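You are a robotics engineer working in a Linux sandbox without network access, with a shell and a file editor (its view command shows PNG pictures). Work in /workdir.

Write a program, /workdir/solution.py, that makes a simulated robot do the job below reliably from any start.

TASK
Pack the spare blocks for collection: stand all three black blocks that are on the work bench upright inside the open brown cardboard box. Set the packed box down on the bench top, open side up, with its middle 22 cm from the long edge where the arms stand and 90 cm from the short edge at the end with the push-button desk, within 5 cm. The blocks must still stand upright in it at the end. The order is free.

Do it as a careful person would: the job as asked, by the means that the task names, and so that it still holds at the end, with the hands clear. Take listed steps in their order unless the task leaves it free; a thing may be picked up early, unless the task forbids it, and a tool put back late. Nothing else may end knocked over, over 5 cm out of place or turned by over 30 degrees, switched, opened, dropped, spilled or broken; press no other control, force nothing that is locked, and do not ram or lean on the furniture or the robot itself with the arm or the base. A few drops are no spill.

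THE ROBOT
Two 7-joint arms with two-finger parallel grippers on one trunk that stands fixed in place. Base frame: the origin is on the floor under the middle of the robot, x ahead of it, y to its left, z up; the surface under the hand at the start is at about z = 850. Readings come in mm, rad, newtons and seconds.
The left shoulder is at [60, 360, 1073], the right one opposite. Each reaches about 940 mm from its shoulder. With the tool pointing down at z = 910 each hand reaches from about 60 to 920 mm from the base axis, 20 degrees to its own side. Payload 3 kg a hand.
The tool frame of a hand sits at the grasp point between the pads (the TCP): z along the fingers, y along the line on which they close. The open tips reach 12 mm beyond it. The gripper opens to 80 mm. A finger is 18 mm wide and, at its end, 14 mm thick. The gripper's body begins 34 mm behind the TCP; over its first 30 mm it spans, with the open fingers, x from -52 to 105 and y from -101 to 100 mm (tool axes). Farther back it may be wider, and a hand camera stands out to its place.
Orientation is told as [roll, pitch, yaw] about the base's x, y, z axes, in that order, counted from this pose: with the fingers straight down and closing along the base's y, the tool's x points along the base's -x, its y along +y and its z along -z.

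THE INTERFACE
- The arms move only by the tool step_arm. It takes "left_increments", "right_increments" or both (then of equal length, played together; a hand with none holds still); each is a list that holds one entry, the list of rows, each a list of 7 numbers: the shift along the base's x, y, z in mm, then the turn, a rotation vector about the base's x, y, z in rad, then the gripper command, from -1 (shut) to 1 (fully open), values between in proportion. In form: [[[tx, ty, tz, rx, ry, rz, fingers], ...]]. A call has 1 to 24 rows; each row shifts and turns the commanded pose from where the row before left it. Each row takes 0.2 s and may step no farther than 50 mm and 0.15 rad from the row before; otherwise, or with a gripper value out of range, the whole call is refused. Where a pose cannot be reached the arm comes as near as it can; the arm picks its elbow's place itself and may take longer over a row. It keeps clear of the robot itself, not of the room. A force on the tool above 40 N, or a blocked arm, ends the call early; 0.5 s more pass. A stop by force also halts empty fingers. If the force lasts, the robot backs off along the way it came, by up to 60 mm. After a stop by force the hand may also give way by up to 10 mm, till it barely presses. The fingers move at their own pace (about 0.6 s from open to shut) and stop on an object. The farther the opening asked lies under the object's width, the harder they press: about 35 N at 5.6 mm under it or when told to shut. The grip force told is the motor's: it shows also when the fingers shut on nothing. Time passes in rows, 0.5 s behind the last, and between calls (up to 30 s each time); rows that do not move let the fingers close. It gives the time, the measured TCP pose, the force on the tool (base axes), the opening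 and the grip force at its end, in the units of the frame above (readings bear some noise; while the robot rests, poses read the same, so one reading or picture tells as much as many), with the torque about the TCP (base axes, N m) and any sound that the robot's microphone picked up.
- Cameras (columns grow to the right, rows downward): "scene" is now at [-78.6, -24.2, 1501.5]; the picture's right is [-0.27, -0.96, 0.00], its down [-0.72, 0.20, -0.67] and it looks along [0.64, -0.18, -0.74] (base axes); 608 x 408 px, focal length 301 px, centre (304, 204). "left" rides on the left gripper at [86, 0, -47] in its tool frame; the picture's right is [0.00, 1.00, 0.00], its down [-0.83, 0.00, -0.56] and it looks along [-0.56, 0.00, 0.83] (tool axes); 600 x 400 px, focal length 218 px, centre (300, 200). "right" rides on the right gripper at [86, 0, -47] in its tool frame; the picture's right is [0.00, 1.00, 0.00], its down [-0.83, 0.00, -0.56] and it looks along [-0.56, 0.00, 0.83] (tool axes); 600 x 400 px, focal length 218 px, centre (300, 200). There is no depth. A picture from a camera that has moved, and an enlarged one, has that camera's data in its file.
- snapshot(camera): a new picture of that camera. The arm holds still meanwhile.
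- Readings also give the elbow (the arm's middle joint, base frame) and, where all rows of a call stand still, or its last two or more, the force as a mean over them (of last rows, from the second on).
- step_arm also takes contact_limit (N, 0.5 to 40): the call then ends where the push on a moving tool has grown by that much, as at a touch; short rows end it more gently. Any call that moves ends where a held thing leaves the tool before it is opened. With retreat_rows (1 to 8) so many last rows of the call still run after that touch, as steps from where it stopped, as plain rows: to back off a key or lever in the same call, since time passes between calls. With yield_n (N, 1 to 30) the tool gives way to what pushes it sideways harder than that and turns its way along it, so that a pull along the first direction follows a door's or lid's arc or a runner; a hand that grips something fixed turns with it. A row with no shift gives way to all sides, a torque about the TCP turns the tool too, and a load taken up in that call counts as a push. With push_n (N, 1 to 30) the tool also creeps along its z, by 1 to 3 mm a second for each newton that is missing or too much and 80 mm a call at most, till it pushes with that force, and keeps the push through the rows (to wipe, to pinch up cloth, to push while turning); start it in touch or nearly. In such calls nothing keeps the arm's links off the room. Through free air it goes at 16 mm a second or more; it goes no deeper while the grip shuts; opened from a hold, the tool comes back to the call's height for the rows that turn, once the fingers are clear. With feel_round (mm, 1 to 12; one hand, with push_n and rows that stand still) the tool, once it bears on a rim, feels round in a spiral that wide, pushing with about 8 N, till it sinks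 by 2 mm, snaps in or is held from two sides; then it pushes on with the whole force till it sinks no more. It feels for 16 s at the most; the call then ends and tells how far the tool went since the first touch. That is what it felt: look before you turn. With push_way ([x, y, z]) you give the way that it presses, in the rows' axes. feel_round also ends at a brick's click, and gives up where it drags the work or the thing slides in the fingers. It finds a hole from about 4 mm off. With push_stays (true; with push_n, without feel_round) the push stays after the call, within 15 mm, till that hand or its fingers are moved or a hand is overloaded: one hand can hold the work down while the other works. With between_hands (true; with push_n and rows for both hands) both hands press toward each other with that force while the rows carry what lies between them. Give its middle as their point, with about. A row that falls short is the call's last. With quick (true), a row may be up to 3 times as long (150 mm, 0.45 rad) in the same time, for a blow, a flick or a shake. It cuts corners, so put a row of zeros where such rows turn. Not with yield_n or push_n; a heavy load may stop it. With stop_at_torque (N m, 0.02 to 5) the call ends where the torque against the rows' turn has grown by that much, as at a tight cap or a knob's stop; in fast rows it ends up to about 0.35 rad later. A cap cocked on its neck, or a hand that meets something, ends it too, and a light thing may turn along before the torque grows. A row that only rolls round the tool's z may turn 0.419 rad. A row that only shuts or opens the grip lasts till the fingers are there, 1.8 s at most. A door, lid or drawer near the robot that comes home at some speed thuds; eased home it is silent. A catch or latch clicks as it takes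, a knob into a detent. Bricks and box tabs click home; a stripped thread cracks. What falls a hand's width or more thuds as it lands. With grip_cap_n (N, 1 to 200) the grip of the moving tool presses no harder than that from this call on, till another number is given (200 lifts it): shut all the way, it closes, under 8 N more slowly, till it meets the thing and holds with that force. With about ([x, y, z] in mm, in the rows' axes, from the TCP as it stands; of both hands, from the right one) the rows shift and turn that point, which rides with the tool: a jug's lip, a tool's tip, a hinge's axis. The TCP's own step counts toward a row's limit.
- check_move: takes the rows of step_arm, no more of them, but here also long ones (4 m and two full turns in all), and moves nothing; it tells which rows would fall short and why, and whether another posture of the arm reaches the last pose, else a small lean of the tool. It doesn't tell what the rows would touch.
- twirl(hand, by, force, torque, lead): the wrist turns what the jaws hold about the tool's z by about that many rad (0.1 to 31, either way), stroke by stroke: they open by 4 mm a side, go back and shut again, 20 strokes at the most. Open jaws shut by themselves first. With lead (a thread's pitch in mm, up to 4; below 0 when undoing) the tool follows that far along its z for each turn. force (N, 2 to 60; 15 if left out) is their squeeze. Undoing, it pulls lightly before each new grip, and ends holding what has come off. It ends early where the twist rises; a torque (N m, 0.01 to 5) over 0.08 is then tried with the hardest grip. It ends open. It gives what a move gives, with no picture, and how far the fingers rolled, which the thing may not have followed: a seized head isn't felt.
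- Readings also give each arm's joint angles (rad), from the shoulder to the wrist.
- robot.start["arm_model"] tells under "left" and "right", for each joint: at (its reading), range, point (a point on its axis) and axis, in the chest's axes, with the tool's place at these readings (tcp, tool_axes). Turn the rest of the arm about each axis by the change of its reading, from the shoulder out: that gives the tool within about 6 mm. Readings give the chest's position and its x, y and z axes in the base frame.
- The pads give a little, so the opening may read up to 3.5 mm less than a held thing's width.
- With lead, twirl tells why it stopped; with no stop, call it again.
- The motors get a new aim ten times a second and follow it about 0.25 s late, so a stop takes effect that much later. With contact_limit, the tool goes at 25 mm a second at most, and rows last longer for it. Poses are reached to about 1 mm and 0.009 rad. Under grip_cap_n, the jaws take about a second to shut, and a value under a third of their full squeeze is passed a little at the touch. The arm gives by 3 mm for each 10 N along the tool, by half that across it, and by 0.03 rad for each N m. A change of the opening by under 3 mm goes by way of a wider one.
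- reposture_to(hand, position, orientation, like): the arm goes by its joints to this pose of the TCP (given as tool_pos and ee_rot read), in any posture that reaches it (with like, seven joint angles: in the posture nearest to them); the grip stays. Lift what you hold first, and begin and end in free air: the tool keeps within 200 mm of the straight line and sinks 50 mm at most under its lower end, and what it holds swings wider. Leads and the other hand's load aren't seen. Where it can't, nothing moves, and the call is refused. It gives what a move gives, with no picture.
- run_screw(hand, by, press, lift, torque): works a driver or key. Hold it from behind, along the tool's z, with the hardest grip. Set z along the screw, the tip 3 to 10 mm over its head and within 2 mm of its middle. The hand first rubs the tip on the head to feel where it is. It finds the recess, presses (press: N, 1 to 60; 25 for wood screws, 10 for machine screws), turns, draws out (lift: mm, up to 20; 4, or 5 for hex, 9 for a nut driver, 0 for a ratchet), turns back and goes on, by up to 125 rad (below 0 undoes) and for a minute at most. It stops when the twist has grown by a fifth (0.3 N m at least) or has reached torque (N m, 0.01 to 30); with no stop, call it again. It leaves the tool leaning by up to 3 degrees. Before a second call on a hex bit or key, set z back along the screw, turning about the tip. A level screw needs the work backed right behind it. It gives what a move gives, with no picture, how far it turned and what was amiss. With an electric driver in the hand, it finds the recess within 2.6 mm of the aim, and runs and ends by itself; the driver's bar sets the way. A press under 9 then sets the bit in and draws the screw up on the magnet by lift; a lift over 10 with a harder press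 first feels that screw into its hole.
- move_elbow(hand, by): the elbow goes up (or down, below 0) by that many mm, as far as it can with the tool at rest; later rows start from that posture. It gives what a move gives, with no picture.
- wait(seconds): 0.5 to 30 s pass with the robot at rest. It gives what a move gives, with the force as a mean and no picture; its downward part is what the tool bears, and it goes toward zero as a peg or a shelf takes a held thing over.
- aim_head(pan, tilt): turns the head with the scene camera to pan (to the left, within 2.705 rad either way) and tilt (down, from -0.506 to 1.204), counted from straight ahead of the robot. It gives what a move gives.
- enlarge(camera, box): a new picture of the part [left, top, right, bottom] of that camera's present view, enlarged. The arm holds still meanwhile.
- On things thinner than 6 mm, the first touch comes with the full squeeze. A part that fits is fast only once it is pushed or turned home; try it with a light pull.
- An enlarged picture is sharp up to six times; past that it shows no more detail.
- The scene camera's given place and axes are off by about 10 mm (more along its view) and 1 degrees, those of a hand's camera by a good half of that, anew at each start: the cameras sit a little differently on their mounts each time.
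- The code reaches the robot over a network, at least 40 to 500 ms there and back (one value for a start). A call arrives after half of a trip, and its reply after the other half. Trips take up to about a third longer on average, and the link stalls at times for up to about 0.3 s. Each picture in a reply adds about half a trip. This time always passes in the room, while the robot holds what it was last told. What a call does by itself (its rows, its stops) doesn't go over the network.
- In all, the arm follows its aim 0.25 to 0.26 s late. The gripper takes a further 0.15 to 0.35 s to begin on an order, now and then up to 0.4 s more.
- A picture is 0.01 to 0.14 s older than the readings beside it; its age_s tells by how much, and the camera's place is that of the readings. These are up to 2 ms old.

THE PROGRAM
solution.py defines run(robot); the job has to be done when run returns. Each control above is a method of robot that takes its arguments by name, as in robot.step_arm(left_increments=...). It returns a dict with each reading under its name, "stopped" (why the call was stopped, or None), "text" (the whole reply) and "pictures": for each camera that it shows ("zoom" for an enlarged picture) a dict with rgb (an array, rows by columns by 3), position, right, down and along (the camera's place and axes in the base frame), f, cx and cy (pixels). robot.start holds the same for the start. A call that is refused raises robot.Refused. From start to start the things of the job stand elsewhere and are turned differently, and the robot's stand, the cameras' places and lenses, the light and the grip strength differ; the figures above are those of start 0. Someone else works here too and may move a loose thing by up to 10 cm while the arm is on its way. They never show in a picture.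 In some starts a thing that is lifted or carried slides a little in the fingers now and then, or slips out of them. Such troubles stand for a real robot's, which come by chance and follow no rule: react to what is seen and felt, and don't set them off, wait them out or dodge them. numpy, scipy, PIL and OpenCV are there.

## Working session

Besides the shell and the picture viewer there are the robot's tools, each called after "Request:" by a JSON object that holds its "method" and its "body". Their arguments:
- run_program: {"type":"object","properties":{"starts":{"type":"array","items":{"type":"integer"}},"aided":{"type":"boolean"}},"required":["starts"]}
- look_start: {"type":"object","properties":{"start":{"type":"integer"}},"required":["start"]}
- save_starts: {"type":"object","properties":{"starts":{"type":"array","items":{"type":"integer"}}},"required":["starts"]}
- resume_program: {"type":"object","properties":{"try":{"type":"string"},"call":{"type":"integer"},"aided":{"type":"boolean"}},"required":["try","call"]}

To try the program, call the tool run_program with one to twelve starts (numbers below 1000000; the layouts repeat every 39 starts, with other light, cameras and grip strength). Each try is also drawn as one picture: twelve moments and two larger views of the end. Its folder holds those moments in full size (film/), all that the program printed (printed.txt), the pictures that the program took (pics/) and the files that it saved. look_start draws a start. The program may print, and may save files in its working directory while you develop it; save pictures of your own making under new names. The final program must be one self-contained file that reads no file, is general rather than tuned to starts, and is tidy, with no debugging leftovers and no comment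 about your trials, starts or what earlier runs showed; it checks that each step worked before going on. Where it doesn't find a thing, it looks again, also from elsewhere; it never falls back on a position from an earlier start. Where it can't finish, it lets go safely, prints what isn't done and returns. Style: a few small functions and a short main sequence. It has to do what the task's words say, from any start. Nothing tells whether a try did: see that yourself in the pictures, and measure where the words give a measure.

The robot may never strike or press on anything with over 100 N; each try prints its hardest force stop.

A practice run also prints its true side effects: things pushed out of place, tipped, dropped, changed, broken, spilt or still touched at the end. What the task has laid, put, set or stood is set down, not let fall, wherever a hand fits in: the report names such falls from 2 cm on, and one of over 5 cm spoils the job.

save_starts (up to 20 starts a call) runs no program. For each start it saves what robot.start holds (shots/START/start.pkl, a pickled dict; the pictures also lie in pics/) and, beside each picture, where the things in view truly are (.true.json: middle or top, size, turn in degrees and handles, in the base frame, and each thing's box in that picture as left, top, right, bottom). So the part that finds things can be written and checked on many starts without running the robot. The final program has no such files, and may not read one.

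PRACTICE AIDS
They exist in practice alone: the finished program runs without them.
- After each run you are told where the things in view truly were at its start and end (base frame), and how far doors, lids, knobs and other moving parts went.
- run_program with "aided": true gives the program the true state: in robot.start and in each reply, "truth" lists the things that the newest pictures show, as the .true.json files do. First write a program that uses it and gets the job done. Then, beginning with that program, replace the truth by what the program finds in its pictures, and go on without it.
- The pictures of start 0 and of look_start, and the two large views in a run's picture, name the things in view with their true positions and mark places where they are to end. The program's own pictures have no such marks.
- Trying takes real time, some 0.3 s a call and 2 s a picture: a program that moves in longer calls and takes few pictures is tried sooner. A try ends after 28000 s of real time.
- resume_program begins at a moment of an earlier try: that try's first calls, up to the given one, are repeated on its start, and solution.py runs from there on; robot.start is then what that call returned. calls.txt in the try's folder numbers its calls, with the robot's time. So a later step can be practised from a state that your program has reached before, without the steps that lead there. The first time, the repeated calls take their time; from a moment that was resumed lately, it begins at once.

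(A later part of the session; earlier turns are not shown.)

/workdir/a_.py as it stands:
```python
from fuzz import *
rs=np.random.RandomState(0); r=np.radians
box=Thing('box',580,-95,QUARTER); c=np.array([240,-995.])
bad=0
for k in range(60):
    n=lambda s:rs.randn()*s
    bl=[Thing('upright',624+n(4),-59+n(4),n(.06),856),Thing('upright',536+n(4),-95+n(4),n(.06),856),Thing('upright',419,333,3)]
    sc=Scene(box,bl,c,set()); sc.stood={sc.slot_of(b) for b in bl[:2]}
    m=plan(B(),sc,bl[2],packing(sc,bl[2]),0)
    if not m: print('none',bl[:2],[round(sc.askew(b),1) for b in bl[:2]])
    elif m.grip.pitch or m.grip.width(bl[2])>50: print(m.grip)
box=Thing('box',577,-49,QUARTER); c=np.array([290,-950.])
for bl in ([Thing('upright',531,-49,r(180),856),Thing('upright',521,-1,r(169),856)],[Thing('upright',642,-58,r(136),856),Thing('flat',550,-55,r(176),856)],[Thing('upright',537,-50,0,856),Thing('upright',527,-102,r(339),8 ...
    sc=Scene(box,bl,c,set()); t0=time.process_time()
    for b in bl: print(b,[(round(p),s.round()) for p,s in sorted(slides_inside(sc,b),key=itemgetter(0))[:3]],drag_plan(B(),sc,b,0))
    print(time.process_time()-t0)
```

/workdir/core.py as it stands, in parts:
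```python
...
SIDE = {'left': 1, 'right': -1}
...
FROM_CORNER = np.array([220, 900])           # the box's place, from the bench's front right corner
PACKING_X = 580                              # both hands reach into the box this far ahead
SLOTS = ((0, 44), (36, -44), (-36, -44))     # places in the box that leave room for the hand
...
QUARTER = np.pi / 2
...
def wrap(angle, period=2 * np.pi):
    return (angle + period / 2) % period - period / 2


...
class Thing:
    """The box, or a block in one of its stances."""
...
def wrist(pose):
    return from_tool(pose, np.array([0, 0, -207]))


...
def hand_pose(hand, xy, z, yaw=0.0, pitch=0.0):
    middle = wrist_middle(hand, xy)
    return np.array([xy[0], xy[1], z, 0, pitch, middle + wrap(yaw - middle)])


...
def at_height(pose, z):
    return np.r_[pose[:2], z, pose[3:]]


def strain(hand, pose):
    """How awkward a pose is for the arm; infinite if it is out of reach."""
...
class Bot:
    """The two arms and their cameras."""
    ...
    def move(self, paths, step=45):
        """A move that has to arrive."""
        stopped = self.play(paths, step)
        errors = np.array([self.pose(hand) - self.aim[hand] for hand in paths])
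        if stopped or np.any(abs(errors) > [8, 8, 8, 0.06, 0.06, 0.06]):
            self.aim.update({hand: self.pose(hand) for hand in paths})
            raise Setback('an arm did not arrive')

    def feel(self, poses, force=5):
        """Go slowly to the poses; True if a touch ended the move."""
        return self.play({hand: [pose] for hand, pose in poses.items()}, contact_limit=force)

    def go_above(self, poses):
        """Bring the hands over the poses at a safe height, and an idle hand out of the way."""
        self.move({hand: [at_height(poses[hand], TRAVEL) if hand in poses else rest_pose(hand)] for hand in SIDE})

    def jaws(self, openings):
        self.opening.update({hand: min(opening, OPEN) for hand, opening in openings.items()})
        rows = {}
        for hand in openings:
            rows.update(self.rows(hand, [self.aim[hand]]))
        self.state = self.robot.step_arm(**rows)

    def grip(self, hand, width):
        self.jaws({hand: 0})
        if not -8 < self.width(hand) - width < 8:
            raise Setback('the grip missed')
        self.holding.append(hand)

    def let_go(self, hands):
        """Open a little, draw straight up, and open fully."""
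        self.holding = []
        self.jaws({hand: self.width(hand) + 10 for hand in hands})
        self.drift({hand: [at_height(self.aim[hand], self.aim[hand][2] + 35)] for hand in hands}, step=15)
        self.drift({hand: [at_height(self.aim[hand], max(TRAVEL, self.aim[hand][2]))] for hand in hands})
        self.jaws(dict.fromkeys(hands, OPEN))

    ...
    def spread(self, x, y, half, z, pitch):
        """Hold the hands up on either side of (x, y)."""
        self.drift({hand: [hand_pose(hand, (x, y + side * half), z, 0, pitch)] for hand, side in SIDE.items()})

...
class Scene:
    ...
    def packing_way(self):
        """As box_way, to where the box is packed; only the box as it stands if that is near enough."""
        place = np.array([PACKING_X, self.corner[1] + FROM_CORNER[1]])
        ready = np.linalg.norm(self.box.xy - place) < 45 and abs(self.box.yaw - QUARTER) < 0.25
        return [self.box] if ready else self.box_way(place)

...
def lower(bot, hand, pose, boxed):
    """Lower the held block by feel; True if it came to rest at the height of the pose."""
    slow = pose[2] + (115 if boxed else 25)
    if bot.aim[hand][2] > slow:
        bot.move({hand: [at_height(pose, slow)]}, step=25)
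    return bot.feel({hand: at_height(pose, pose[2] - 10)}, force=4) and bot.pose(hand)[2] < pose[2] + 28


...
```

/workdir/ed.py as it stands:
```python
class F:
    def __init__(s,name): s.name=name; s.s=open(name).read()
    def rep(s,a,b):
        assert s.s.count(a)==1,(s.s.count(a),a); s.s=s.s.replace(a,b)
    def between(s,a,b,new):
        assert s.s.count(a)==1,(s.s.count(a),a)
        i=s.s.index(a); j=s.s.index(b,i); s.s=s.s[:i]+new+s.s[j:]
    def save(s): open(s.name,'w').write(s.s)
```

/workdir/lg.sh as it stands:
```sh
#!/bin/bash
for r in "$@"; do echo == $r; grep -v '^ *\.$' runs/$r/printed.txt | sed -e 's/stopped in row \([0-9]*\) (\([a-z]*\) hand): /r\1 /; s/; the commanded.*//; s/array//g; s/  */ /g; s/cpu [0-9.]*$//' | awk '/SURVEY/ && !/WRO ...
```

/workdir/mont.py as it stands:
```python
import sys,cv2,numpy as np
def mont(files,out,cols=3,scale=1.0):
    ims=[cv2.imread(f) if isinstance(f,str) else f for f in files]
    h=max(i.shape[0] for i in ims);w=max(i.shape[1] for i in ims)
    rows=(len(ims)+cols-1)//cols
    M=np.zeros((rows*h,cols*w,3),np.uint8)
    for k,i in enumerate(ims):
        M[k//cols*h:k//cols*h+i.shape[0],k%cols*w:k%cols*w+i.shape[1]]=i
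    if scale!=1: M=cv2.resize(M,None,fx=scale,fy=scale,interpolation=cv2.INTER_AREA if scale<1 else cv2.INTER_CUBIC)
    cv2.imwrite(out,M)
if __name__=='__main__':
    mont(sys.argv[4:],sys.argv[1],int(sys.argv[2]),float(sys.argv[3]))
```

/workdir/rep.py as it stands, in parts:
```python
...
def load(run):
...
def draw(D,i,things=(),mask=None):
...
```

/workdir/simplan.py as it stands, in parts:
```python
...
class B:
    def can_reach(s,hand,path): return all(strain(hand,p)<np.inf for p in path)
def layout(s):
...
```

```bash
cd /workdir && cat > /tmp/e.py <<'EOF'
import sys; sys.path.append('/workdir')
from ed import F
f = F('core.py')
f.rep('PACKING_X = 580', 'PACKING_X = 560')
f.rep('np.linalg.norm(self.box.xy - place) < 45 and abs(self.box.yaw - QUARTER) < 0.25', 'np.linalg.norm(self.box.xy - place) < 25 and abs(self.box.yaw - QUARTER) < 0.2')
f.save()
f=F('simplan.py')
f.rep("all(strain(hand,p)<np.inf for p in path)","all(250<np.linalg.norm(wrist(p)-[60,360*SIDE[hand],1073])<803 for p in path)")
f.save()
f=F('a_.py')
f.rep("Thing('box',580,-95","Thing('box',560,-95"); f.rep("624+n","604+n"); f.rep("536+n","516+n")
f.s=f.s[:f.s.index("box=Thing('box',577")]
f.save()
EOF
python /tmp/e.py; OMP_NUM_THREADS=1 python a_.py | sed 's/np.float64//g'
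```

```text
none [<upright 606 -70 7 in>, <upright 518 -98 -1 in>] [(14.7), (3.7)]
```

```bash
cd /workdir && export OMP_NUM_THREADS=1; (nohup nice python fuzz.py 200 400 > fz1.txt 2>&1 &); cat core.py tail.py > solution.py
```

```text
(no output)
```

Request:
{"method": "run_program", "body": {"starts": [14,15,16], "aided": true}}

```text
start 14: the program ran to its end; ended at 385 s after 212 calls; force stops 0; side effects: none; picture: runs/030_start14/film.png
truly, at the start (base frame, mm): black block middle [390.0, 194.0, 898.0], turned -46.0 degrees; ship carton top [748.0, -102.0, 856.0], turned -58.0 degrees; black block middle [413.0, 32.0, 898.0], turned -170.0 degrees; black block middle [459.0, -123.0, 898.0], turned -1.0 degrees; open cardboard box middle [747.0, -105.0, 930.0], turned -58.0 degrees; work bench top [710.0, 150.0, 850.0], turned -90.0 degrees; pivot bush middle [652.0, -392.0, 863.0], turned -90.0 degrees; pivot bush middle [678.0, -408.0, 863.0], turned -50.0 degrees; parts bin middle [710.0, -420.0, 885.0], turned -90.0 degrees; pivot bush middle [648.0, -422.0, 863.0], turned -70.0 degrees; pivot bush middle [724.0, -439.0, 864.0], turned 34.0 degrees; pivot bush middle [677.0, -453.0, 864.0], turned -76.0 degrees; cap screw middle [871.0, -408.0, 859.0], turned 20.0 degrees; line start button middle [725.0, -575.0, 943.0], slid to -0.0 (shut 0.0, open 4.0); cap screw middle [886.0, -419.0, 859.0], turned -158.0 degrees; cap screw middle [867.0, -454.0, 859.0], turned 94.0 degrees
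truly, at the end (base frame, mm): black block middle [471.0, -48.0, 904.0], turned -180.0 degrees; ship carton top [513.0, -48.0, 856.0], turned -90.0 degrees; black block middle [557.0, -12.0, 904.0], turned 179.0 degrees; black block middle [553.0, -85.0, 904.0], turned 0.0 degrees; open cardboard box middle [510.0, -50.0, 930.0], turned -90.0 degrees; work bench top [710.0, 150.0, 850.0], turned -90.0 degrees; plug gauge middle [626.0, 479.0, 856.0], turned -78.0 degrees
truly, parts that move: line start button slides from 0 (shut) to 4 (open) mm: -0 at the start, -0 to -0 on the way, -0 at the end; parts scale tare button slides from 0 (shut) to 2 (open) mm: -0 at the start, -0 to -0 on the way, -0 at the end; stop button slides from 0 (shut) to 4 (open) mm: -0 at the start, -0 to -0 on the way, -0 at the end; reset button slides from 0 (shut) to 4 (open) mm: -0 at the start, -0 to -0 on the way, -0 at the end; emergency stop button slides from 0 (shut) to 7 (open) mm: 0 at the start, 0 to 0 on the way, 0 at the end; far belt button slides from 0 (shut) to 4 (open) mm: -0 at the start, -0 to -0 on the way, -0 at the end; top bench drawer slides from 0 (shut) to 420 (open) mm: 0 at the start, 0 to 0 on the way, 0 at the end
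                                                                                                                                                                                                                                                                                                                                                                                                                                                                                                                                                                                                                                                                                                                                                                                                                                                                                                                                                                                                                                                                                                                                                                                                                                                                                                                                                                                                                                                                                                                                                                                                                                                                                                                                                                                                                                                                                                                                                                                                                                                                                                                                                                                                                                                                                                                                                                                                                                                                                                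                                                                                                  .

start 15: the program ran to its end; ended at 349 s after 212 calls; force stops 0; side effects: none; picture: runs/030_start15/film.png
truly, at the start (base frame, mm): black block middle [582.0, 162.0, 898.0], turned -8.0 degrees; black block middle [433.0, 18.0, 898.0], turned -43.0 degrees; black block middle [479.0, -213.0, 898.0], turned 49.0 degrees; open cardboard box middle [763.0, -72.0, 930.0], turned 84.0 degrees; work bench top [710.0, 150.0, 850.0], turned -90.0 degrees; pivot bush middle [652.0, -392.0, 863.0], turned -90.0 degrees; pivot bush middle [648.0, -422.0, 863.0], turned -70.0 degrees; pivot bush middle [678.0, -408.0, 863.0], turned -50.0 degrees; parts bin middle [710.0, -420.0, 885.0], turned -90.0 degrees; plug gauge middle [681.0, 385.0, 856.0], turned -78.0 degrees; pivot bush middle [677.0, -453.0, 864.0], turned -76.0 degrees; pivot bush middle [724.0, -440.0, 864.0], turned 34.0 degrees; line start button middle [725.0, -575.0, 943.0], slid to -0.0 (shut 0.0, open 4.0); cap screw middle [871.0, -408.0, 859.0], turned 20.0 degrees
truly, at the end (base frame, mm): black block middle [471.0, -46.0, 904.0], turned -180.0 degrees; ship carton top [511.0, -47.0, 856.0], turned 90.0 degrees; black block middle [558.0, -10.0, 904.0], turned 0.0 degrees; black block middle [554.0, -85.0, 904.0], turned 0.0 degrees; open cardboard box middle [514.0, -45.0, 930.0], turned 90.0 degrees; work bench top [710.0, 150.0, 850.0], turned -90.0 degrees; plug gauge middle [681.0, 385.0, 856.0], turned -78.0 degrees
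truly, parts that move: line start button slides from 0 (shut) to 4 (open) mm: -0 at the start, -0 to -0 on the way, -0 at the end; parts scale tare button slides from 0 (shut) to 2 (open) mm: -0 at the start, -0 to -0 on the way, -0 at the end; stop button slides from 0 (shut) to 4 (open) mm: -0 at the start, -0 to -0 on the way, -0 at the end; reset button slides from 0 (shut) to 4 (open) mm: -0 at the start, -0 to -0 on the way, -0 at the end; emergency stop button slides from 0 (shut) to 7 (open) mm: 0 at the start, 0 to 0 on the way, 0 at the end; top bench drawer slides from 0 (shut) to 420 (open) mm: 0 at the start, 0 to 0 on the way, 0 at the end; far belt button slides from 0 (shut) to 4 (open) mm: -0 at the start, -0 to -0 on the way, -0 at the end
                                                                                                                                                                                                                                                                                                                                                                                                                                                                                                                                                                                                                                                                                                                                                                                                                                                                                                                                                                                                                                                                                                                                                                                                                                                                                                                                                                                                                                                                                                                                                                                                                                                                                               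                                                                                                                                                                                                                                                                                                                                                                                                                                                                                                                                                                                                                                                                                                                                                                                                                                                                                                   .

start 16: the program ran to its end; ended at 1193 s after 537 calls; force stops 0; side effects: block was dropped, not set down; black block was let fall 10 cm into its place; picture: runs/030_start16/film.png
truly, at the start (base frame, mm): black block middle [377.0, 111.0, 898.0], turned -140.0 degrees; black block middle [329.0, -66.0, 898.0], turned 16.0 degrees; black block middle [385.0, -374.0, 898.0], turned -150.0 degrees; open cardboard box middle [719.0, -147.0, 930.0], turned -30.0 degrees; work bench top [710.0, 150.0, 850.0], turned -90.0 degrees; pivot bush middle [648.0, -422.0, 863.0], turned -70.0 degrees; plug gauge middle [626.0, 238.0, 856.0], turned -78.0 degrees; pivot bush middle [652.0, -392.0, 863.0], turned -90.0 degrees; pivot bush middle [678.0, -408.0, 863.0], turned -50.0 degrees; pivot bush middle [677.0, -453.0, 864.0], turned -76.0 degrees; parts bin middle [710.0, -420.0,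 885.0], turned -90.0 degrees; line start button middle [725.0, -575.0, 943.0], slid to -0.0 (shut 0.0, open 4.0); pivot bush middle [722.0, -384.0, 864.0], turned -131.0 degrees; pivot bush middle [724.0, -439.0, 864.0], turned 34.0 degrees; stop button middle [725.0, -670.0, 943.0], slid to -0.0 (shut 0.0, open 4.0); far belt button middle [815.0, -575.0, 943.0], slid to -0.0 (shut 0.0, open 4.0)
truly, at the end (base frame, mm): black block middle [557.0, -11.0, 904.0], turned 179.0 degrees; ship carton top [511.0, -47.0, 856.0], turned -90.0 degrees; black block middle [552.0, -81.0, 904.0], turned 0.0 degrees; black block middle [469.0, -47.0, 904.0], turned 180.0 degrees; open cardboard box middle [508.0, -49.0, 930.0], turned -90.0 degrees; work bench top [710.0, 150.0, 850.0], turned -90.0 degrees; plug gauge middle [626.0, 238.0, 856.0], turned -78.0 degrees
truly, parts that move: line start button slides from 0 (shut) to 4 (open) mm: -0 at the start, -0 to -0 on the way, -0 at the end; stop button slides from 0 (shut) to 4 (open) mm: -0 at the start, -0 to -0 on the way, -0 at the end; far belt button slides from 0 (shut) to 4 (open) mm: -0 at the start, -0 to -0 on the way, -0 at the end; parts scale tare button slides from 0 (shut) to 2 (open) mm: -0 at the start, -0 to -0 on the way, -0 at the end; reset button slides from 0 (shut) to 4 (open) mm: -0 at the start, -0 to -0 on the way, -0 at the end; emergency stop button slides from 0 (shut) to 7 (open) mm: 0 at the start, 0 to 0 on the way, 0 at the end; line direction switch turns from -40 (shut) to 40 (open) degrees: -40 at the start, -40 to -40 on the way, -40 at the end; air valve lever turns from 0 (shut) to 90 (open) degrees: 0 at the start, 0 to 0 on the way, 0 at the end
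                                                                                                                                                                                                                                                                                                                                                                                                                                                                                                                                                                                                                                                                                                                                                                                                                                                                                                                                                                                                                                                                                                                                                                                                                                                                                                                                                                                                                                                                                                                                                                                                                                                                                                                                                                                                                                                                                                                                                                                                                                                                                                                                                                                                                                                                                                                                                                                                                                                                                                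                                                                                                  .
```

```bash
cd /workdir; W=300 ./lg.sh 030_start16;  grep -E '^[0-9]' fz1.txt | awk '{n[$2]++} END {for (k in n) print k, n[k]}'
```

```text
== 030_start16
12s #8 CAL [([-0.1, -0.46, 0.26], ([1.7, 1.3, 0.5])), ([-0.22, -0.04, 0.01], ([ 0.3, -2. , 9.1]))] [ 292. -946.] goal error [2. 4.]
29s #13 SURVEY <box 720 -145 150> [<upright 328 -67 196>, <upright 377 111 43>, <upright 384 -375 29>] 
29s #13 MOVE <upright 384 -375 29> [right a0 h73 t0 p0.00] -> <upright 472 -556 0> lifts [20] lane 180 
65s #15 LOWER True dz 21.0 width 37.3 [0.3, -1.0, 0.0] r1 the force on the tool changed by as much as was asked
82s #20 SURVEY <box 720 -145 149> [<upright 474 -537 179>, <upright 329 -67 16>, <upright 377 112 224>] 
82s #20 MOVE <upright 377 112 224> [left a0 h73 t0 p0.00] -> <upright 442 284 180> lifts [20] lane 150 
111s #22 LOWER True dz 18.2 width 35.7 [-0.3, -1.0, -4.0] r1 the force on the tool changed by as much as was asked
132s #27 SURVEY <box 720 -145 149> [<upright 474 -537 -1>, <upright 328 -67 196>, <upright 419 282 186>] 
132s #27 MOVE <upright 419 282 186> [left a0 h73 t180 p0.00] -> <upright 472 319 180> lifts [20] lane 180 
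174s #34 SURVEY <box 721 -145 150> [<upright 475 -536 -2>, <upright 471 316 183>, <upright 328 -66 18>] 
174s #34 MOVE <upright 328 -66 18> [right a0 h73 t0 p0.00] -> <upright 442 -381 0> lifts [20] lane 150 
218s #41 SURVEY <box 720 -145 150> [<upright 438 -381 -1>, <upright 474 -537 0>, <upright 471 317 184>] 
218s #41 BOX <box 720 -145 150> <box 560 -46 90>
263s #47 SURVEY <box 561 -46 90> [<upright 474 317 0>, <upright 442 -382 -4>, <upright 478 -537 182>] 
263s #47 MOVE <upright 442 -382 -4> [right a0 h73 t0 p0.00] -> <upright 605 -82 -0 in> lifts [14, 179] lane 150 
315s #55 SURVEY <box 561 -46 90> [<upright 475 318 179>, <upright 478 -537 1>, <upright 608 -82 -1 in>] 
315s #55 MOVE <upright 475 318 179> [left a0 h73 t180 p0.00] -> <upright 605 -10 180 in> lifts [14, 179] lane 180 
368s #63 SURVEY <box 561 -46 90> [<upright 478 -537 180>, <upright 607 -80 3 in>, <upright 611 -10 -3 in>] 
368s #63 MOVE <upright 478 -537 180> [right a0 h73 t180 p0.00] -> <upright 517 -46 -0 in> lifts [14, 180] lane 180 
Looking again: the load slipped.
403s #66 at [(([ 518.2, -45.2, 1061.2, 0. , 0. , 3.1]), 0.0)] r5 the held thing left the tool
435s #73 SURVEY <box 561 -46 90> [<upright 607 -83 178 in>, <flat 529 -108 258 in>, <upright 607 -10 -1 in>] 
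435s #73 DRAG <flat 529 -108 258 in> None 
435s #73 DRAG <flat 529 -108 258 in> None 
435s #73 DRAG <upright 607 -83 178 in> ('right', 0, ([607. , -82.5, 965. , 0. , 0. , -0. ]), ([-46.2, 36.5])) 
490s #80 SURVEY <box 561 -46 90> [<upright 606 -81 180 in>, <flat 528 -108 260 in>, <upright 608 -10 177 in>] 
490s #80 DRAG <flat 528 -108 260 in> None 
490s #80 DRAG <flat 528 -108 260 in> None 
490s #80 DRAG <upright 606 -81 180 in> ('right', 0, ([605.7, -81.1, 965. , 0. , 0. , -0. ]), ([-44.6, 35.3])) 
544s #87 SURVEY <box 561 -46 90> [<upright 593 -67 178 in>, <flat 517 -104 270 in>, <upright 607 -11 180 in>] 
544s #87 DRAG <flat 517 -104 270 in> None 
544s #87 DRAG <flat 517 -104 270 in> None 
544s #87 DRAG <upright 593 -67 178 in> ('left', 0, ([592.8, -75.6, 965. , 0. , 0. , -0. ]), ([-50., 0.])) 
604s #94 SURVEY <box 548 -47 89> [<flat 482 -110 283 in>, <upright 548 -65 179 in>, <upright 593 -11 0 in>] 
604s #94 MOVE <upright 548 -65 179 in> [right a0 h73 t270 p0.00] -> <upright 472 -381 180> lifts [191, 26] lane 180 
670s #103 SURVEY <box 548 -47 89> [<upright 474 -385 174>, <flat 481 -111 284 in>, <upright 595 -10 0 in>] 
670s #103 MOVE <upright 595 -10 0 in> [left a0 h73 t0 p0.00] -> <upright 472 284 0> lifts [191, 26] lane 180 
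734s #112 SURVEY <box 547 -47 89> [<upright 462 284 180>, <upright 474 -386 -6>, <flat 482 -110 283 in>] 
734s #112 DRAG <flat 482 -110 283 in> ('right', 0, ([498.7, -66.2, 905. , 0. , 0. , 3.1]), ([39.4, 38.1])) 
794s #119 SURVEY <box 548 -47 90> [<upright 474 -386 174>, <upright 462 284 180>, <flat 518 -72 283 in>] 
794s #119 DRAG <flat 518 -72 283 in> ('left', 0, ([518. , -72.3, 905. , 0. , 0. , -3.1]), ([25. , 43.3])) 
852s #126 SURVEY <box 548 -47 89> [<upright 461 284 0>, <upright 474 -386 174>, <flat 542 -31 279 in>] 
852s #126 MOVE <flat 542 -31 279 in> [right a-22 h22 t180 p0.00] -> <flat 472 -556 -90> lifts [193, 124] lane 180 
914s #135 SURVEY <box 548 -47 89> [<flat 473 -551 270>, <upright 461 284 181>, <upright 474 -386 174>] 
914s #135 MOVE <upright 474 -386 174> [right a0 h73 t180 p0.00] -> <upright 592 -83 179 in> lifts [14, 179] lane 180 
978s #145 SURVEY <box 548 -47 89> [<flat 473 -552 270>, <upright 462 284 2>, <upright 592 -80 180 in>] 
978s #145 MOVE <upright 462 284 2> [left a0 h73 t0 p0.00] -> <upright 593 -11 -1 in> lifts [14, 179] lane 170 
1038s #155 SURVEY <box 548 -47 90> [<flat 472 -552 269>, <upright 593 -78 181 in>, <upright 598 -12 175 in>] 
1038s #155 MOVE <flat 472 -552 269> [right a25 h21 t0 p0.79] -> <upright 472 -552 359> lifts [0] lane 180 
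1089s #162 SURVEY <box 548 -47 89> [<upright 476 -551 -0>, <upright 594 -78 2 in>, <upright 598 -12 -4 in>] 
1089s #162 MOVE <upright 476 -551 -0> [right a0 h73 t0 p0.00] -> <upright 504 -46 179 in> lifts [14, 180] lane 180 
1150s #170 SURVEY <box 548 -47 89> [<upright 507 -46 180 in>, <upright 591 -78 180 in>, <upright 596 -12 -4 in>] 
1150s #170 BOX <box 548 -47 89> <box 512 -46 90>
1193s #177 SURVEY <box 511 -48 90> [<upright 472 -47 1 in>, <upright 554 -79 181 in>, <upright 557 -12 181 in>] 
Done.
1193s #177 END 
True 194
False 6
```

```bash
cd /workdir && cat > exp.py <<'EOF'


np.set_printoptions(suppress=True, precision=1)
def blocks(bot):
    bot.spread(540, 100, 150, 1200, 0.2)
    T = bot.robot.snapshot(camera='right')['truth']
    B = [t for t in T if t['name'] == 'black block']
    print([(t['centre'], t['yaw'], t['tilt']) for t in B])
    return B
def pick(bot, hand, xy, yaw, z=929):
    pose = hand_pose(hand, xy, z, yaw)
    bot.go_above({hand: pose}); bot.move({hand: [at_height(pose, z + 55)]}); bot.feel({hand: pose}); bot.grip(hand, 36)
    return pose
def run(robot):
    bot = Bot(robot)
    b = max(blocks(bot), key=lambda t: t['centre'][1])
    home = pick(bot, 'left', b['centre'], 0)
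    bot.move({'left': [at_height(home, 929 + 80)]}); bot.holding = []; bot.jaws({'left': 60}); bot.let_go(['left'])
    b = max(blocks(bot), key=lambda t: t['centre'][1])
    if MODE == 'reseat':
        p = pick(bot, 'left', b['centre'], np.radians(wrap(b['yaw'], 180)))
        bot.move({'left': [at_height(p, 1110), at_height(home, 1110)]}); print(lower(bot, 'left', home, True)); bot.let_go(['left'])
        blocks(bot)
MODE = 'reseat'
EOF
cat core.py exp.py > solution.py
```

```text
(no output)
```

Request:
{"method": "resume_program", "body": {"try": "030_start15", "call": 212, "aided": true}}

```text
start 15: the program ran to its end; ended at 395 s after 27 calls; force stops 0; side effects: block was dropped, not set down; black block was let fall 7 cm into its place; picture: runs/031_start15/film.png
truly, at the start (base frame, mm): black block middle [582.0, 162.0, 898.0], turned -8.0 degrees; black block middle [433.0, 18.0, 898.0], turned -43.0 degrees; black block middle [479.0, -213.0, 898.0], turned 49.0 degrees; open cardboard box middle [763.0, -72.0, 930.0], turned 84.0 degrees; work bench top [710.0, 150.0, 850.0], turned -90.0 degrees; pivot bush middle [652.0, -392.0, 863.0], turned -90.0 degrees; pivot bush middle [648.0, -422.0, 863.0], turned -70.0 degrees; pivot bush middle [678.0, -408.0, 863.0], turned -50.0 degrees; parts bin middle [710.0, -420.0, 885.0], turned -90.0 degrees; plug gauge middle [681.0, 385.0, 856.0], turned -78.0 degrees; pivot bush middle [677.0, -453.0, 864.0], turned -76.0 degrees; pivot bush middle [724.0, -440.0, 864.0], turned 34.0 degrees; line start button middle [725.0, -575.0, 943.0], slid to -0.0 (shut 0.0, open 4.0); cap screw middle [871.0, -408.0, 859.0], turned 20.0 degrees
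truly, at the end (base frame, mm): black block middle [472.0, -44.0, 904.0], turned 180.0 degrees; ship carton top [511.0, -47.0, 856.0], turned 90.0 degrees; black block middle [557.0, -9.0, 904.0], turned 0.0 degrees; black block middle [550.0, -83.0, 904.0], turned 0.0 degrees; open cardboard box middle [514.0, -45.0, 930.0], turned 90.0 degrees; plug gauge middle [681.0, 385.0, 856.0], turned -78.0 degrees
truly, parts that move: line start button slides from 0 (shut) to 4 (open) mm: -0 at the start, -0 to -0 on the way, -0 at the end; parts scale tare button slides from 0 (shut) to 2 (open) mm: -0 at the start, -0 to -0 on the way, -0 at the end; stop button slides from 0 (shut) to 4 (open) mm: -0 at the start, -0 to -0 on the way, -0 at the end; emergency stop button slides from 0 (shut) to 7 (open) mm: 0 at the start, 0 to 0 on the way, 0 at the end; far belt button slides from 0 (shut) to 4 (open) mm: -0 at the start, -0 to -0 on the way, -0 at the end; top bench drawer slides from 0 (shut) to 420 (open) mm: 0 at the start, 0 to 0 on the way, 0 at the end
[([472.0, -44.0, 904.0], 180.0, 0), ([559.0, -9.0, 904.0], 0.0, 0), ([550.0, -83.0, 904.0], 0.0, 0)]
[([472.0, -44.0, 904.0], 180.0, 0), ([561.0, -10.0, 904.0], 0.0, 0), ([550.0, -83.0, 904.0], 0.0, 0)]
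True
[([472.0, -44.0, 904.0], 180.0, 0), ([557.0, -9.0, 904.0], 0.0, 0), ([550.0, -83.0, 904.0], 0.0, 0)]
```

```bash
cd /workdir && cat > a_.py <<'EOF'
from rep import *
for run in ('030_start16','025_start9'):
  D=load(run); ims=[]
  for i,l in enumerate(D['log']):
    if l['tag']=='box_offset' and l['width']<60:
        b=[t for t in l['truth'] if t['name']=='black block' and t['centre'][2]>950]
        print(i,l['t'],l['pose'],l['width'],[(np.array(t['centre'])-l['pose'][:3],t['tilt']) for t in b]); ims.append(draw(D,i))
  if run=='030_start16': mont(ims,'v/a.png',3)
EOF
OMP_NUM_THREADS=1 python a_.py; awk '$2>372 && $2<410' runs/030_start16/calls.txt
```

```text
49 290.0 [ 607.6  -83.3 1114.2    0.    -0.     0. ] 35.9 [(array([ -2.6,  -0.7, -29.2]), 0)]
57 343.2 [ 604.3   -6.8 1111.2   -0.     0.    -0. ] 35.7 [(array([ -1.3,  -0.2, -23.2]), 0)]
65 400.5 [ 516.2  -43.9 1119.6    0.     0.     3.1] 35.0 [(array([  6.8,  -0.1, -54.6]), 4)]
137 943.0 [ 592.3  -82.  1114.4   -0.    -0.    -0. ] 36.2 [(array([ -3.3,   0. , -25.4]), 0)]
147 1005.2 [ 592.4   -8.8 1114.4    0.     0.    -0. ] 36.1 [(array([  0.6,  -0.2, -26.4]), 0)]
164 1120.8 [ 503.3  -43.2 1118.     0.    -0.     3.1] 36.1 [(array([  0.7,  -0.8, -27. ]), 0)]
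42 237.9 [ 624.9  -83.8 1112.4    0.     0.    -0. ] 35.9 [(array([ -2.9,  -0.2, -22.4]), 0)]
71 435.7 [ 625.4  -12.7 1114.3   -0.     0.    -0. ] 36.1 [(array([ -1.4,  -0.3, -27.3]), 0)]
86 534.2 [ 539.5  -48.9 1113.2   -0.     0.    -3.1] 35.8 [(array([  4.5,  -0.1, -23.2]), 0)]
190 374.8 s check_move
191 378.4 s step_arm
192 379.8 s step_arm
193 380.1 s snapshot
194 384.2 s step_arm
195 384.5 s snapshot
196 386.1 s step_arm
197 389.3 s step_arm
198 391.3 s step_arm
199 396.9 s step_arm
200 400.5 s step_arm
201 400.9 s snapshot
202 402.8 s step_arm
203 404.4 s step_arm
204 406.3 s step_arm
205 407.8 s step_arm
206 409.6 s step_arm
```

View /workdir/v/a.png

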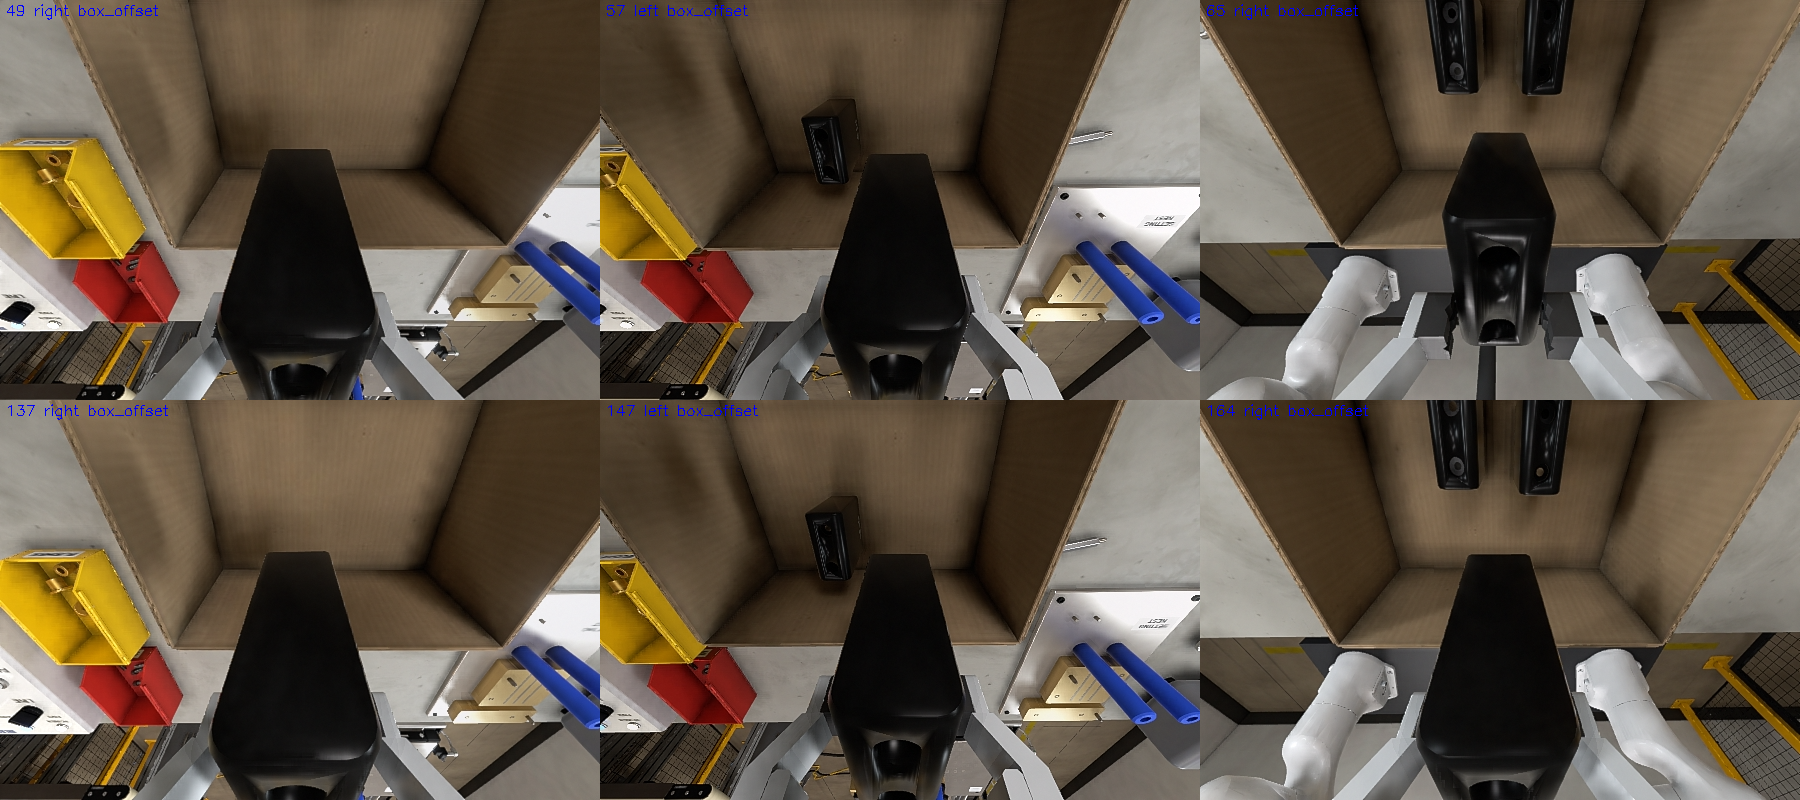

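```bash
cd /workdir && cat > a_.py <<'EOF'
from rep import *
import os
for f in sorted(glob.glob('runs/*/**/log.pkl',recursive=True)):
  run=f.split('/')[1]; D=pickle.load(open(f,'rb')); out=[]
  for i,l in enumerate(D['log']):
    if 30<l['width']<75:
        b=[t for t in l['truth'] if t['name']=='black block' and t['centre'][2]>950]
        out+=[f"{t['centre'][2]-l['pose'][2]:.0f}/{t['tilt']}/{l['width']}" for t in b]
  P=open(f'runs/{run}/printed.txt').read()
  print(run,'slips',P.count('load slipped'),' '.join(out))
EOF
OMP_NUM_THREADS=1 python a_.py; grep -B1 -A1 -h "load slipped" runs/0[12]*/printed.txt | grep -E "MOVE|at \[|BOX" | sed -e 's/array//g; s/  */ /g; s/stopped in row/r/; s/; the comm.*//; s/ hand): the held thing left the tool.*//; s/cpu.*//' | cut -c1-150 | tail -80
```

```text
260s #55 MOVE <upright 501 359 -1> [left a0 h74 t180 p0.00] -> <upright 535 -39 -1 in> lift 190
286s #57 at [(([ 499.9, 325.9, 1112.6, -0. , 0. , -3.2]), 0.1)] r 8 (left
720s #130 MOVE <upright 591 -118 9 in> [left a0 h74 t180 p0.00] -> <upright 615 -163 83 in> lift 125
743s #132 at [(([ 585.1, -126. , 1057.6, -0. , 0. , -2.9]), 0.1)] r 7 (left
69s #20 MOVE <upright 377 218 15> [left a0 h74 t0 p0.00] -> <upright 502 482 0> lift 125
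94s #22 at [(([500.8, 482.4, 948.3, -0. , 0. , -0. ]), 0.0)] r 5 (left
193s #41 MOVE <upright 502 333 -1> [left a0 h74 t0 p0.00] -> <upright 626 -16 -0 in> lift 190
216s #43 at [(([ 507.9, 315.9, 1111.9, -0. , -0. , 0. ]), 0.1)] r 7 (left
222s #48 MOVE <upright 454 -437 -3> [right a0 h74 t0 p0.00] -> <upright 624 -138 -0 in> lift 190
242s #50 at [(([ 456.6, -428.6, 1095.9, 0. , -0. , -0. ]), 0.0)] r 7 (right
282s #56 MOVE <upright 504 459 4> [left a0 h74 t0 p0.00] -> <upright 539 -47 180 in> lift 190
308s #58 at [(([ 524.8, 167.6, 1119.6, -0. , 0. , -1.8]), 0.0)] r 21 (left
370s #70 MOVE <flat 506 366 61> [left a27 h25 t0 p0.79] -> <upright 506 366 151> lift 40
395s #72 at [(([511.9, 376.6, 932.2, -0. , 0.3, 1.1]), 0.1)] r 7 (left
411s #77 MOVE <flat 505 366 60> [left a27 h25 t0 p0.79] -> <upright 505 366 150> lift 40
437s #79 at [(([502. , 362.8, 962.3, -0. , -0.7, 1. ]), 0.0)] r 15 (left
452s #84 MOVE <flat 508 371 60> [left a27 h25 t0 p0.79] -> <upright 508 371 150> lift 40
476s #86 at [(([511.3, 378.6, 943.6, 0. , -0. , 1. ]), 0.2)] r 10 (left
603s #112 MOVE <flat 504 416 66> [left a27 h25 t0 p0.79] -> <upright 504 416 156> lift 40
629s #114 at [(([501.4, 409.1, 966.6, -0. , -0.8, 1.2]), 0.5)] r 15 (left
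148s #33 MOVE <upright 465 -355 175> [right a0 h74 t180 p0.00] -> <upright 627 -84 180 in> lift 190
169s #35 at [(([ 494.3, -304.5, 1113.8, 0. , 0. , -0. ]), 0.0)] r 9 (right
183s #40 MOVE <on edge 554 -339 45> [right a0 h50 t0 p0.00] -> <on edge 442 -778 -60> lift 125
208s #42 at [(([ 443. , -777.7, 1026.8, 0. , 0. , -1. ]), 0.4)] r 19 (right
302s #52 MOVE <flat 580 -26 511 in> [right a22 h22 t180 p0.00] -> <flat 442 -560 -60> lifts [190] lane 139 
328s #54 at [(([ 602.7, -58. , 1063.1, 0. , 0. , -0.4]), 0.0)] r 8 (right
400s #66 MOVE <upright 474 562 182> [left a0 h73 t180 p0.00] -> <upright 623 11 179 in> lifts [178] lane 331 
427s #68 at [(([ 527. , 369.3, 1107.8, 0. , 0. , 0. ]), 0.3)] r 12 (left
714s #113 MOVE <flat 466 -448 298> [right a25 h21 t0 p0.79] -> <upright 466 -448 388> lifts [-12] lane 172 
742s #115 at [(([ 464. , -451.4, 954.4, 0. , -0.5, -1.1]), 0.2)] r 13 (right
445s #80 MOVE <flat 581 -30 270 in> [left a-22 h22 t0 p0.00] -> <flat 474 529 60> lifts [190] lane 169 
470s #82 at [(([ 572.1, 15.1, 1058.7, 0. , -0. , -1.4]), 0.0)] r 8 (left
705s #124 MOVE <flat 540 457 423> [left a25 h21 t0 p0.79] -> <upright 540 457 513> lifts [-12] lane 244 
732s #126 at [(([543.8, 464.1, 940.2, -0. , -0.1, 1.1]), 0.0)] r 10 (left
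998s #171 MOVE <upright 531 -380 -3> [right a0 h73 t0 p0.00] -> <upright 621 -64 -2 in> lifts [179] lane 327 
1022s #173 at [(([ 604.8, -116. , 1110.8, -0. , 0. , -0. ]), 0.1)] r 14 (right
22s #13 MOVE <upright 571 -236 -8> [right a0 h73 t0 p0.00] -> <upright 472 -383 0> lifts [20, 20, 20] lane 225 
48s #15 at [(([ 472.8, -383.6, 944.3, 0. , -0. , 0. ]), 0.4)] r 9 (right
381s #70 MOVE <upside down 482 -508 34> [right a20 h73 t0 p0.79] -> <on edge 482 -508 34> lifts [64] lane 169 
408s #72 at [(([ 470.5, -515.4, 956.5, 0. , -0.5, 0.6]), 0.1)] r 13 (right
632s #107 MOVE <upright 474 -384 -3> [right a0 h73 t0 p0.00] -> <upright 632 -78 13 in> lifts [180] lane 340 
656s #109 at [(([ 479.4, -373.9, 1100.2, -0. , -0. , -0. ]), 0.2)] r 7 (right
264s #48 MOVE <upright 428 285 3> [left a0 h73 t180 p0.00] -> <upright 538 -48 -0 in> lifts [14, 180] lane 136 
294s #50 at [(([ 499.5, 56.3, 1113.2, -0. , -0. , -3.2]), 0.0)] r 13 (left
315s #55 MOVE <upright 483 437 181> [left a0 h73 t180 p0.00] -> <upright 626 -12 180 in> lifts [57, 179] lane 180 
340s #57 at [(([474.3, 277.1, 985.7, 0. , -0. , -0. ]), 0.1)] r 8 (leftTraceback (most recent call last):
  File "/workdir/a_.py", line 5, in <module>
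    for i,l in enumerate(D['log']):
                         ~^^^^^^^
TypeError: list indices must be integers or slices, not str
```

```bash
cd /workdir && sed -i "s/D=pickle.load(open(f,'rb')); out=\[\]/D=pickle.load(open(f,'rb')); out=[]; D=D if isinstance(D,dict) else dict(log=D)/; s/if 30<l\['width'\]<75/if 30<l.get('width',80)<75/" a_.py; OMP_NUM_THREADS=1 python a_.py | awk 'NF>3' | cut -c1-260
```

```text
Traceback (most recent call last):
  File "/workdir/a_.py", line 6, in <module>
    if 30<l.get('width',80)<75:
          ^^^^^
AttributeError: 'tuple' object has no attribute 'get'
```

```bash
cd /workdir && sed -i "s/if 30<l.get('width',80)<75/if isinstance(l,dict) and 30<l.get('width',80)<75/" a_.py; OMP_NUM_THREADS=1 python a_.py | awk 'NF>3' | cut -c1-260; grep -n "def \|^class" core_v1.py | head -0; ls; grep -l "slid" *.py
```

```text
005_start1 slips 0 -28/0/36.1 -28/0/36.1 -29/0/35.8 -28/0/35.8 -29/0/35.9 -29/0/35.9
007_start1 slips 0 -28/0/35.9 -28/0/36.0 -27/0/35.9 -28/0/35.9 -28/0/36.0 -29/0/36.0
007_start2 slips 0 -28/0/35.8 -29/0/35.8 -30/0/35.8 -30/0/35.8 -26/0/35.7 -26/0/35.7
007_start25 slips 0 -29/0/72.0
007_start5 slips 0 -28/0/36.0 -28/0/36.0 -27/0/36.2 -27/0/36.2 -32/0/36.0 -32/0/36.0
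013_start0 slips 2 -27/0/35.9 -26/0/35.8 -25/0/35.7 -26/1/36.7
013_start2 slips 0 -26/1/35.7 -30/0/36.2 -26/0/36.1
013_start5 slips 0 -24/0/35.7 -26/0/36.2 -26/0/36.3
014_start0 slips 2 -26/0/35.6 -26/0/36.1 -26/0/35.8
014_start2 slips 0 -27/0/35.9 -26/0/36.0 -27/0/36.0
014_start5 slips 0 -25/0/35.8 -27/0/36.0 -28/0/35.9
015_start1 slips 0 -26/0/36.5 -27/0/35.9 -25/0/35.8
015_start23 slips 1 -28/0/35.9 -26/0/35.7 -25/0/35.9
015_start25 slips 0 -25/0/35.9 -28/0/36.1 -26/0/35.8 -24/0/36.1
015_start3 slips 5 -25/0/35.9 -26/0/36.2 -26/0/36.0
018_start1 slips 5 -17/0/35.9 -16/1/35.9 -17/0/35.7 -16/0/35.7
019_start12 slips 0 -26/0/35.9 -25/0/36.1 -26/0/36.0 -27/0/36.0 -26/0/36.2 -25/0/35.8 -24/0/36.1 -26/0/36.1 -27/0/36.3 -25/0/36.0 -25/0/35.7
019_start17 slips 0 -22/0/36.3 -28/0/36.0 -22/0/35.7 -23/0/35.6 -26/0/35.8 -27/0/35.9
019_start22 slips 0 -26/0/35.8 -23/0/35.9
020_start18 slips 3 -26/0/35.9 -27/0/36.1 -23/0/35.9
020_start6 slips 3 -26/0/36.1 -25/0/36.1 -27/0/36.1
020_start7 slips 3 -24/1/35.7 -22/1/35.9 -24/0/35.7
025_start10 slips 0 -26/0/36.1 -24/0/35.7 -24/0/36.1
025_start11 slips 0 -27/0/35.8 -24/0/35.9 -24/1/35.8
025_start8 slips 0 -26/0/35.9 -26/0/36.0 -25/0/36.0
025_start9 slips 2 -22/0/35.9 -27/0/36.1 -23/0/35.8
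027_start13 slips 0 -24/0/35.8 -24/0/35.8 -27/0/36.0 -25/0/35.7 -49/9/36.0 -24/0/36.3
030_start14 slips 0 -24/0/35.7 -25/0/36.1 -25/0/36.1
030_start15 slips 0 -24/0/36.2 -26/0/35.8 -22/0/35.8
030_start16 slips 1 -29/0/35.9 -23/0/35.7 -55/4/35.0 -25/0/36.2 -26/0/36.1 -27/0/36.1
a_.py
aided.py
bare.py
bench.py
cal.py
col.py
core.py
core_v1.py
core_v2.py
core_v3.py
data.py
ed.py
exp.py
exp_slide.py
fp.py
fuzz.py
fz1.txt
fz2.txt
lab.py
lg.sh
lib0.py
lib1.py
mont.py
mounts.pkl
mounts.py
o1
o2
padcal.py
padcal2.py
per.py
pics
plot.py
rep.py
rot.pkl
rot.py
runs
shots
simplan.py
solution.py
start0
summ.py
t.py
tail.py
v
core.py
core_v1.py
core_v2.py
core_v3.py
solution.py
t.py
```

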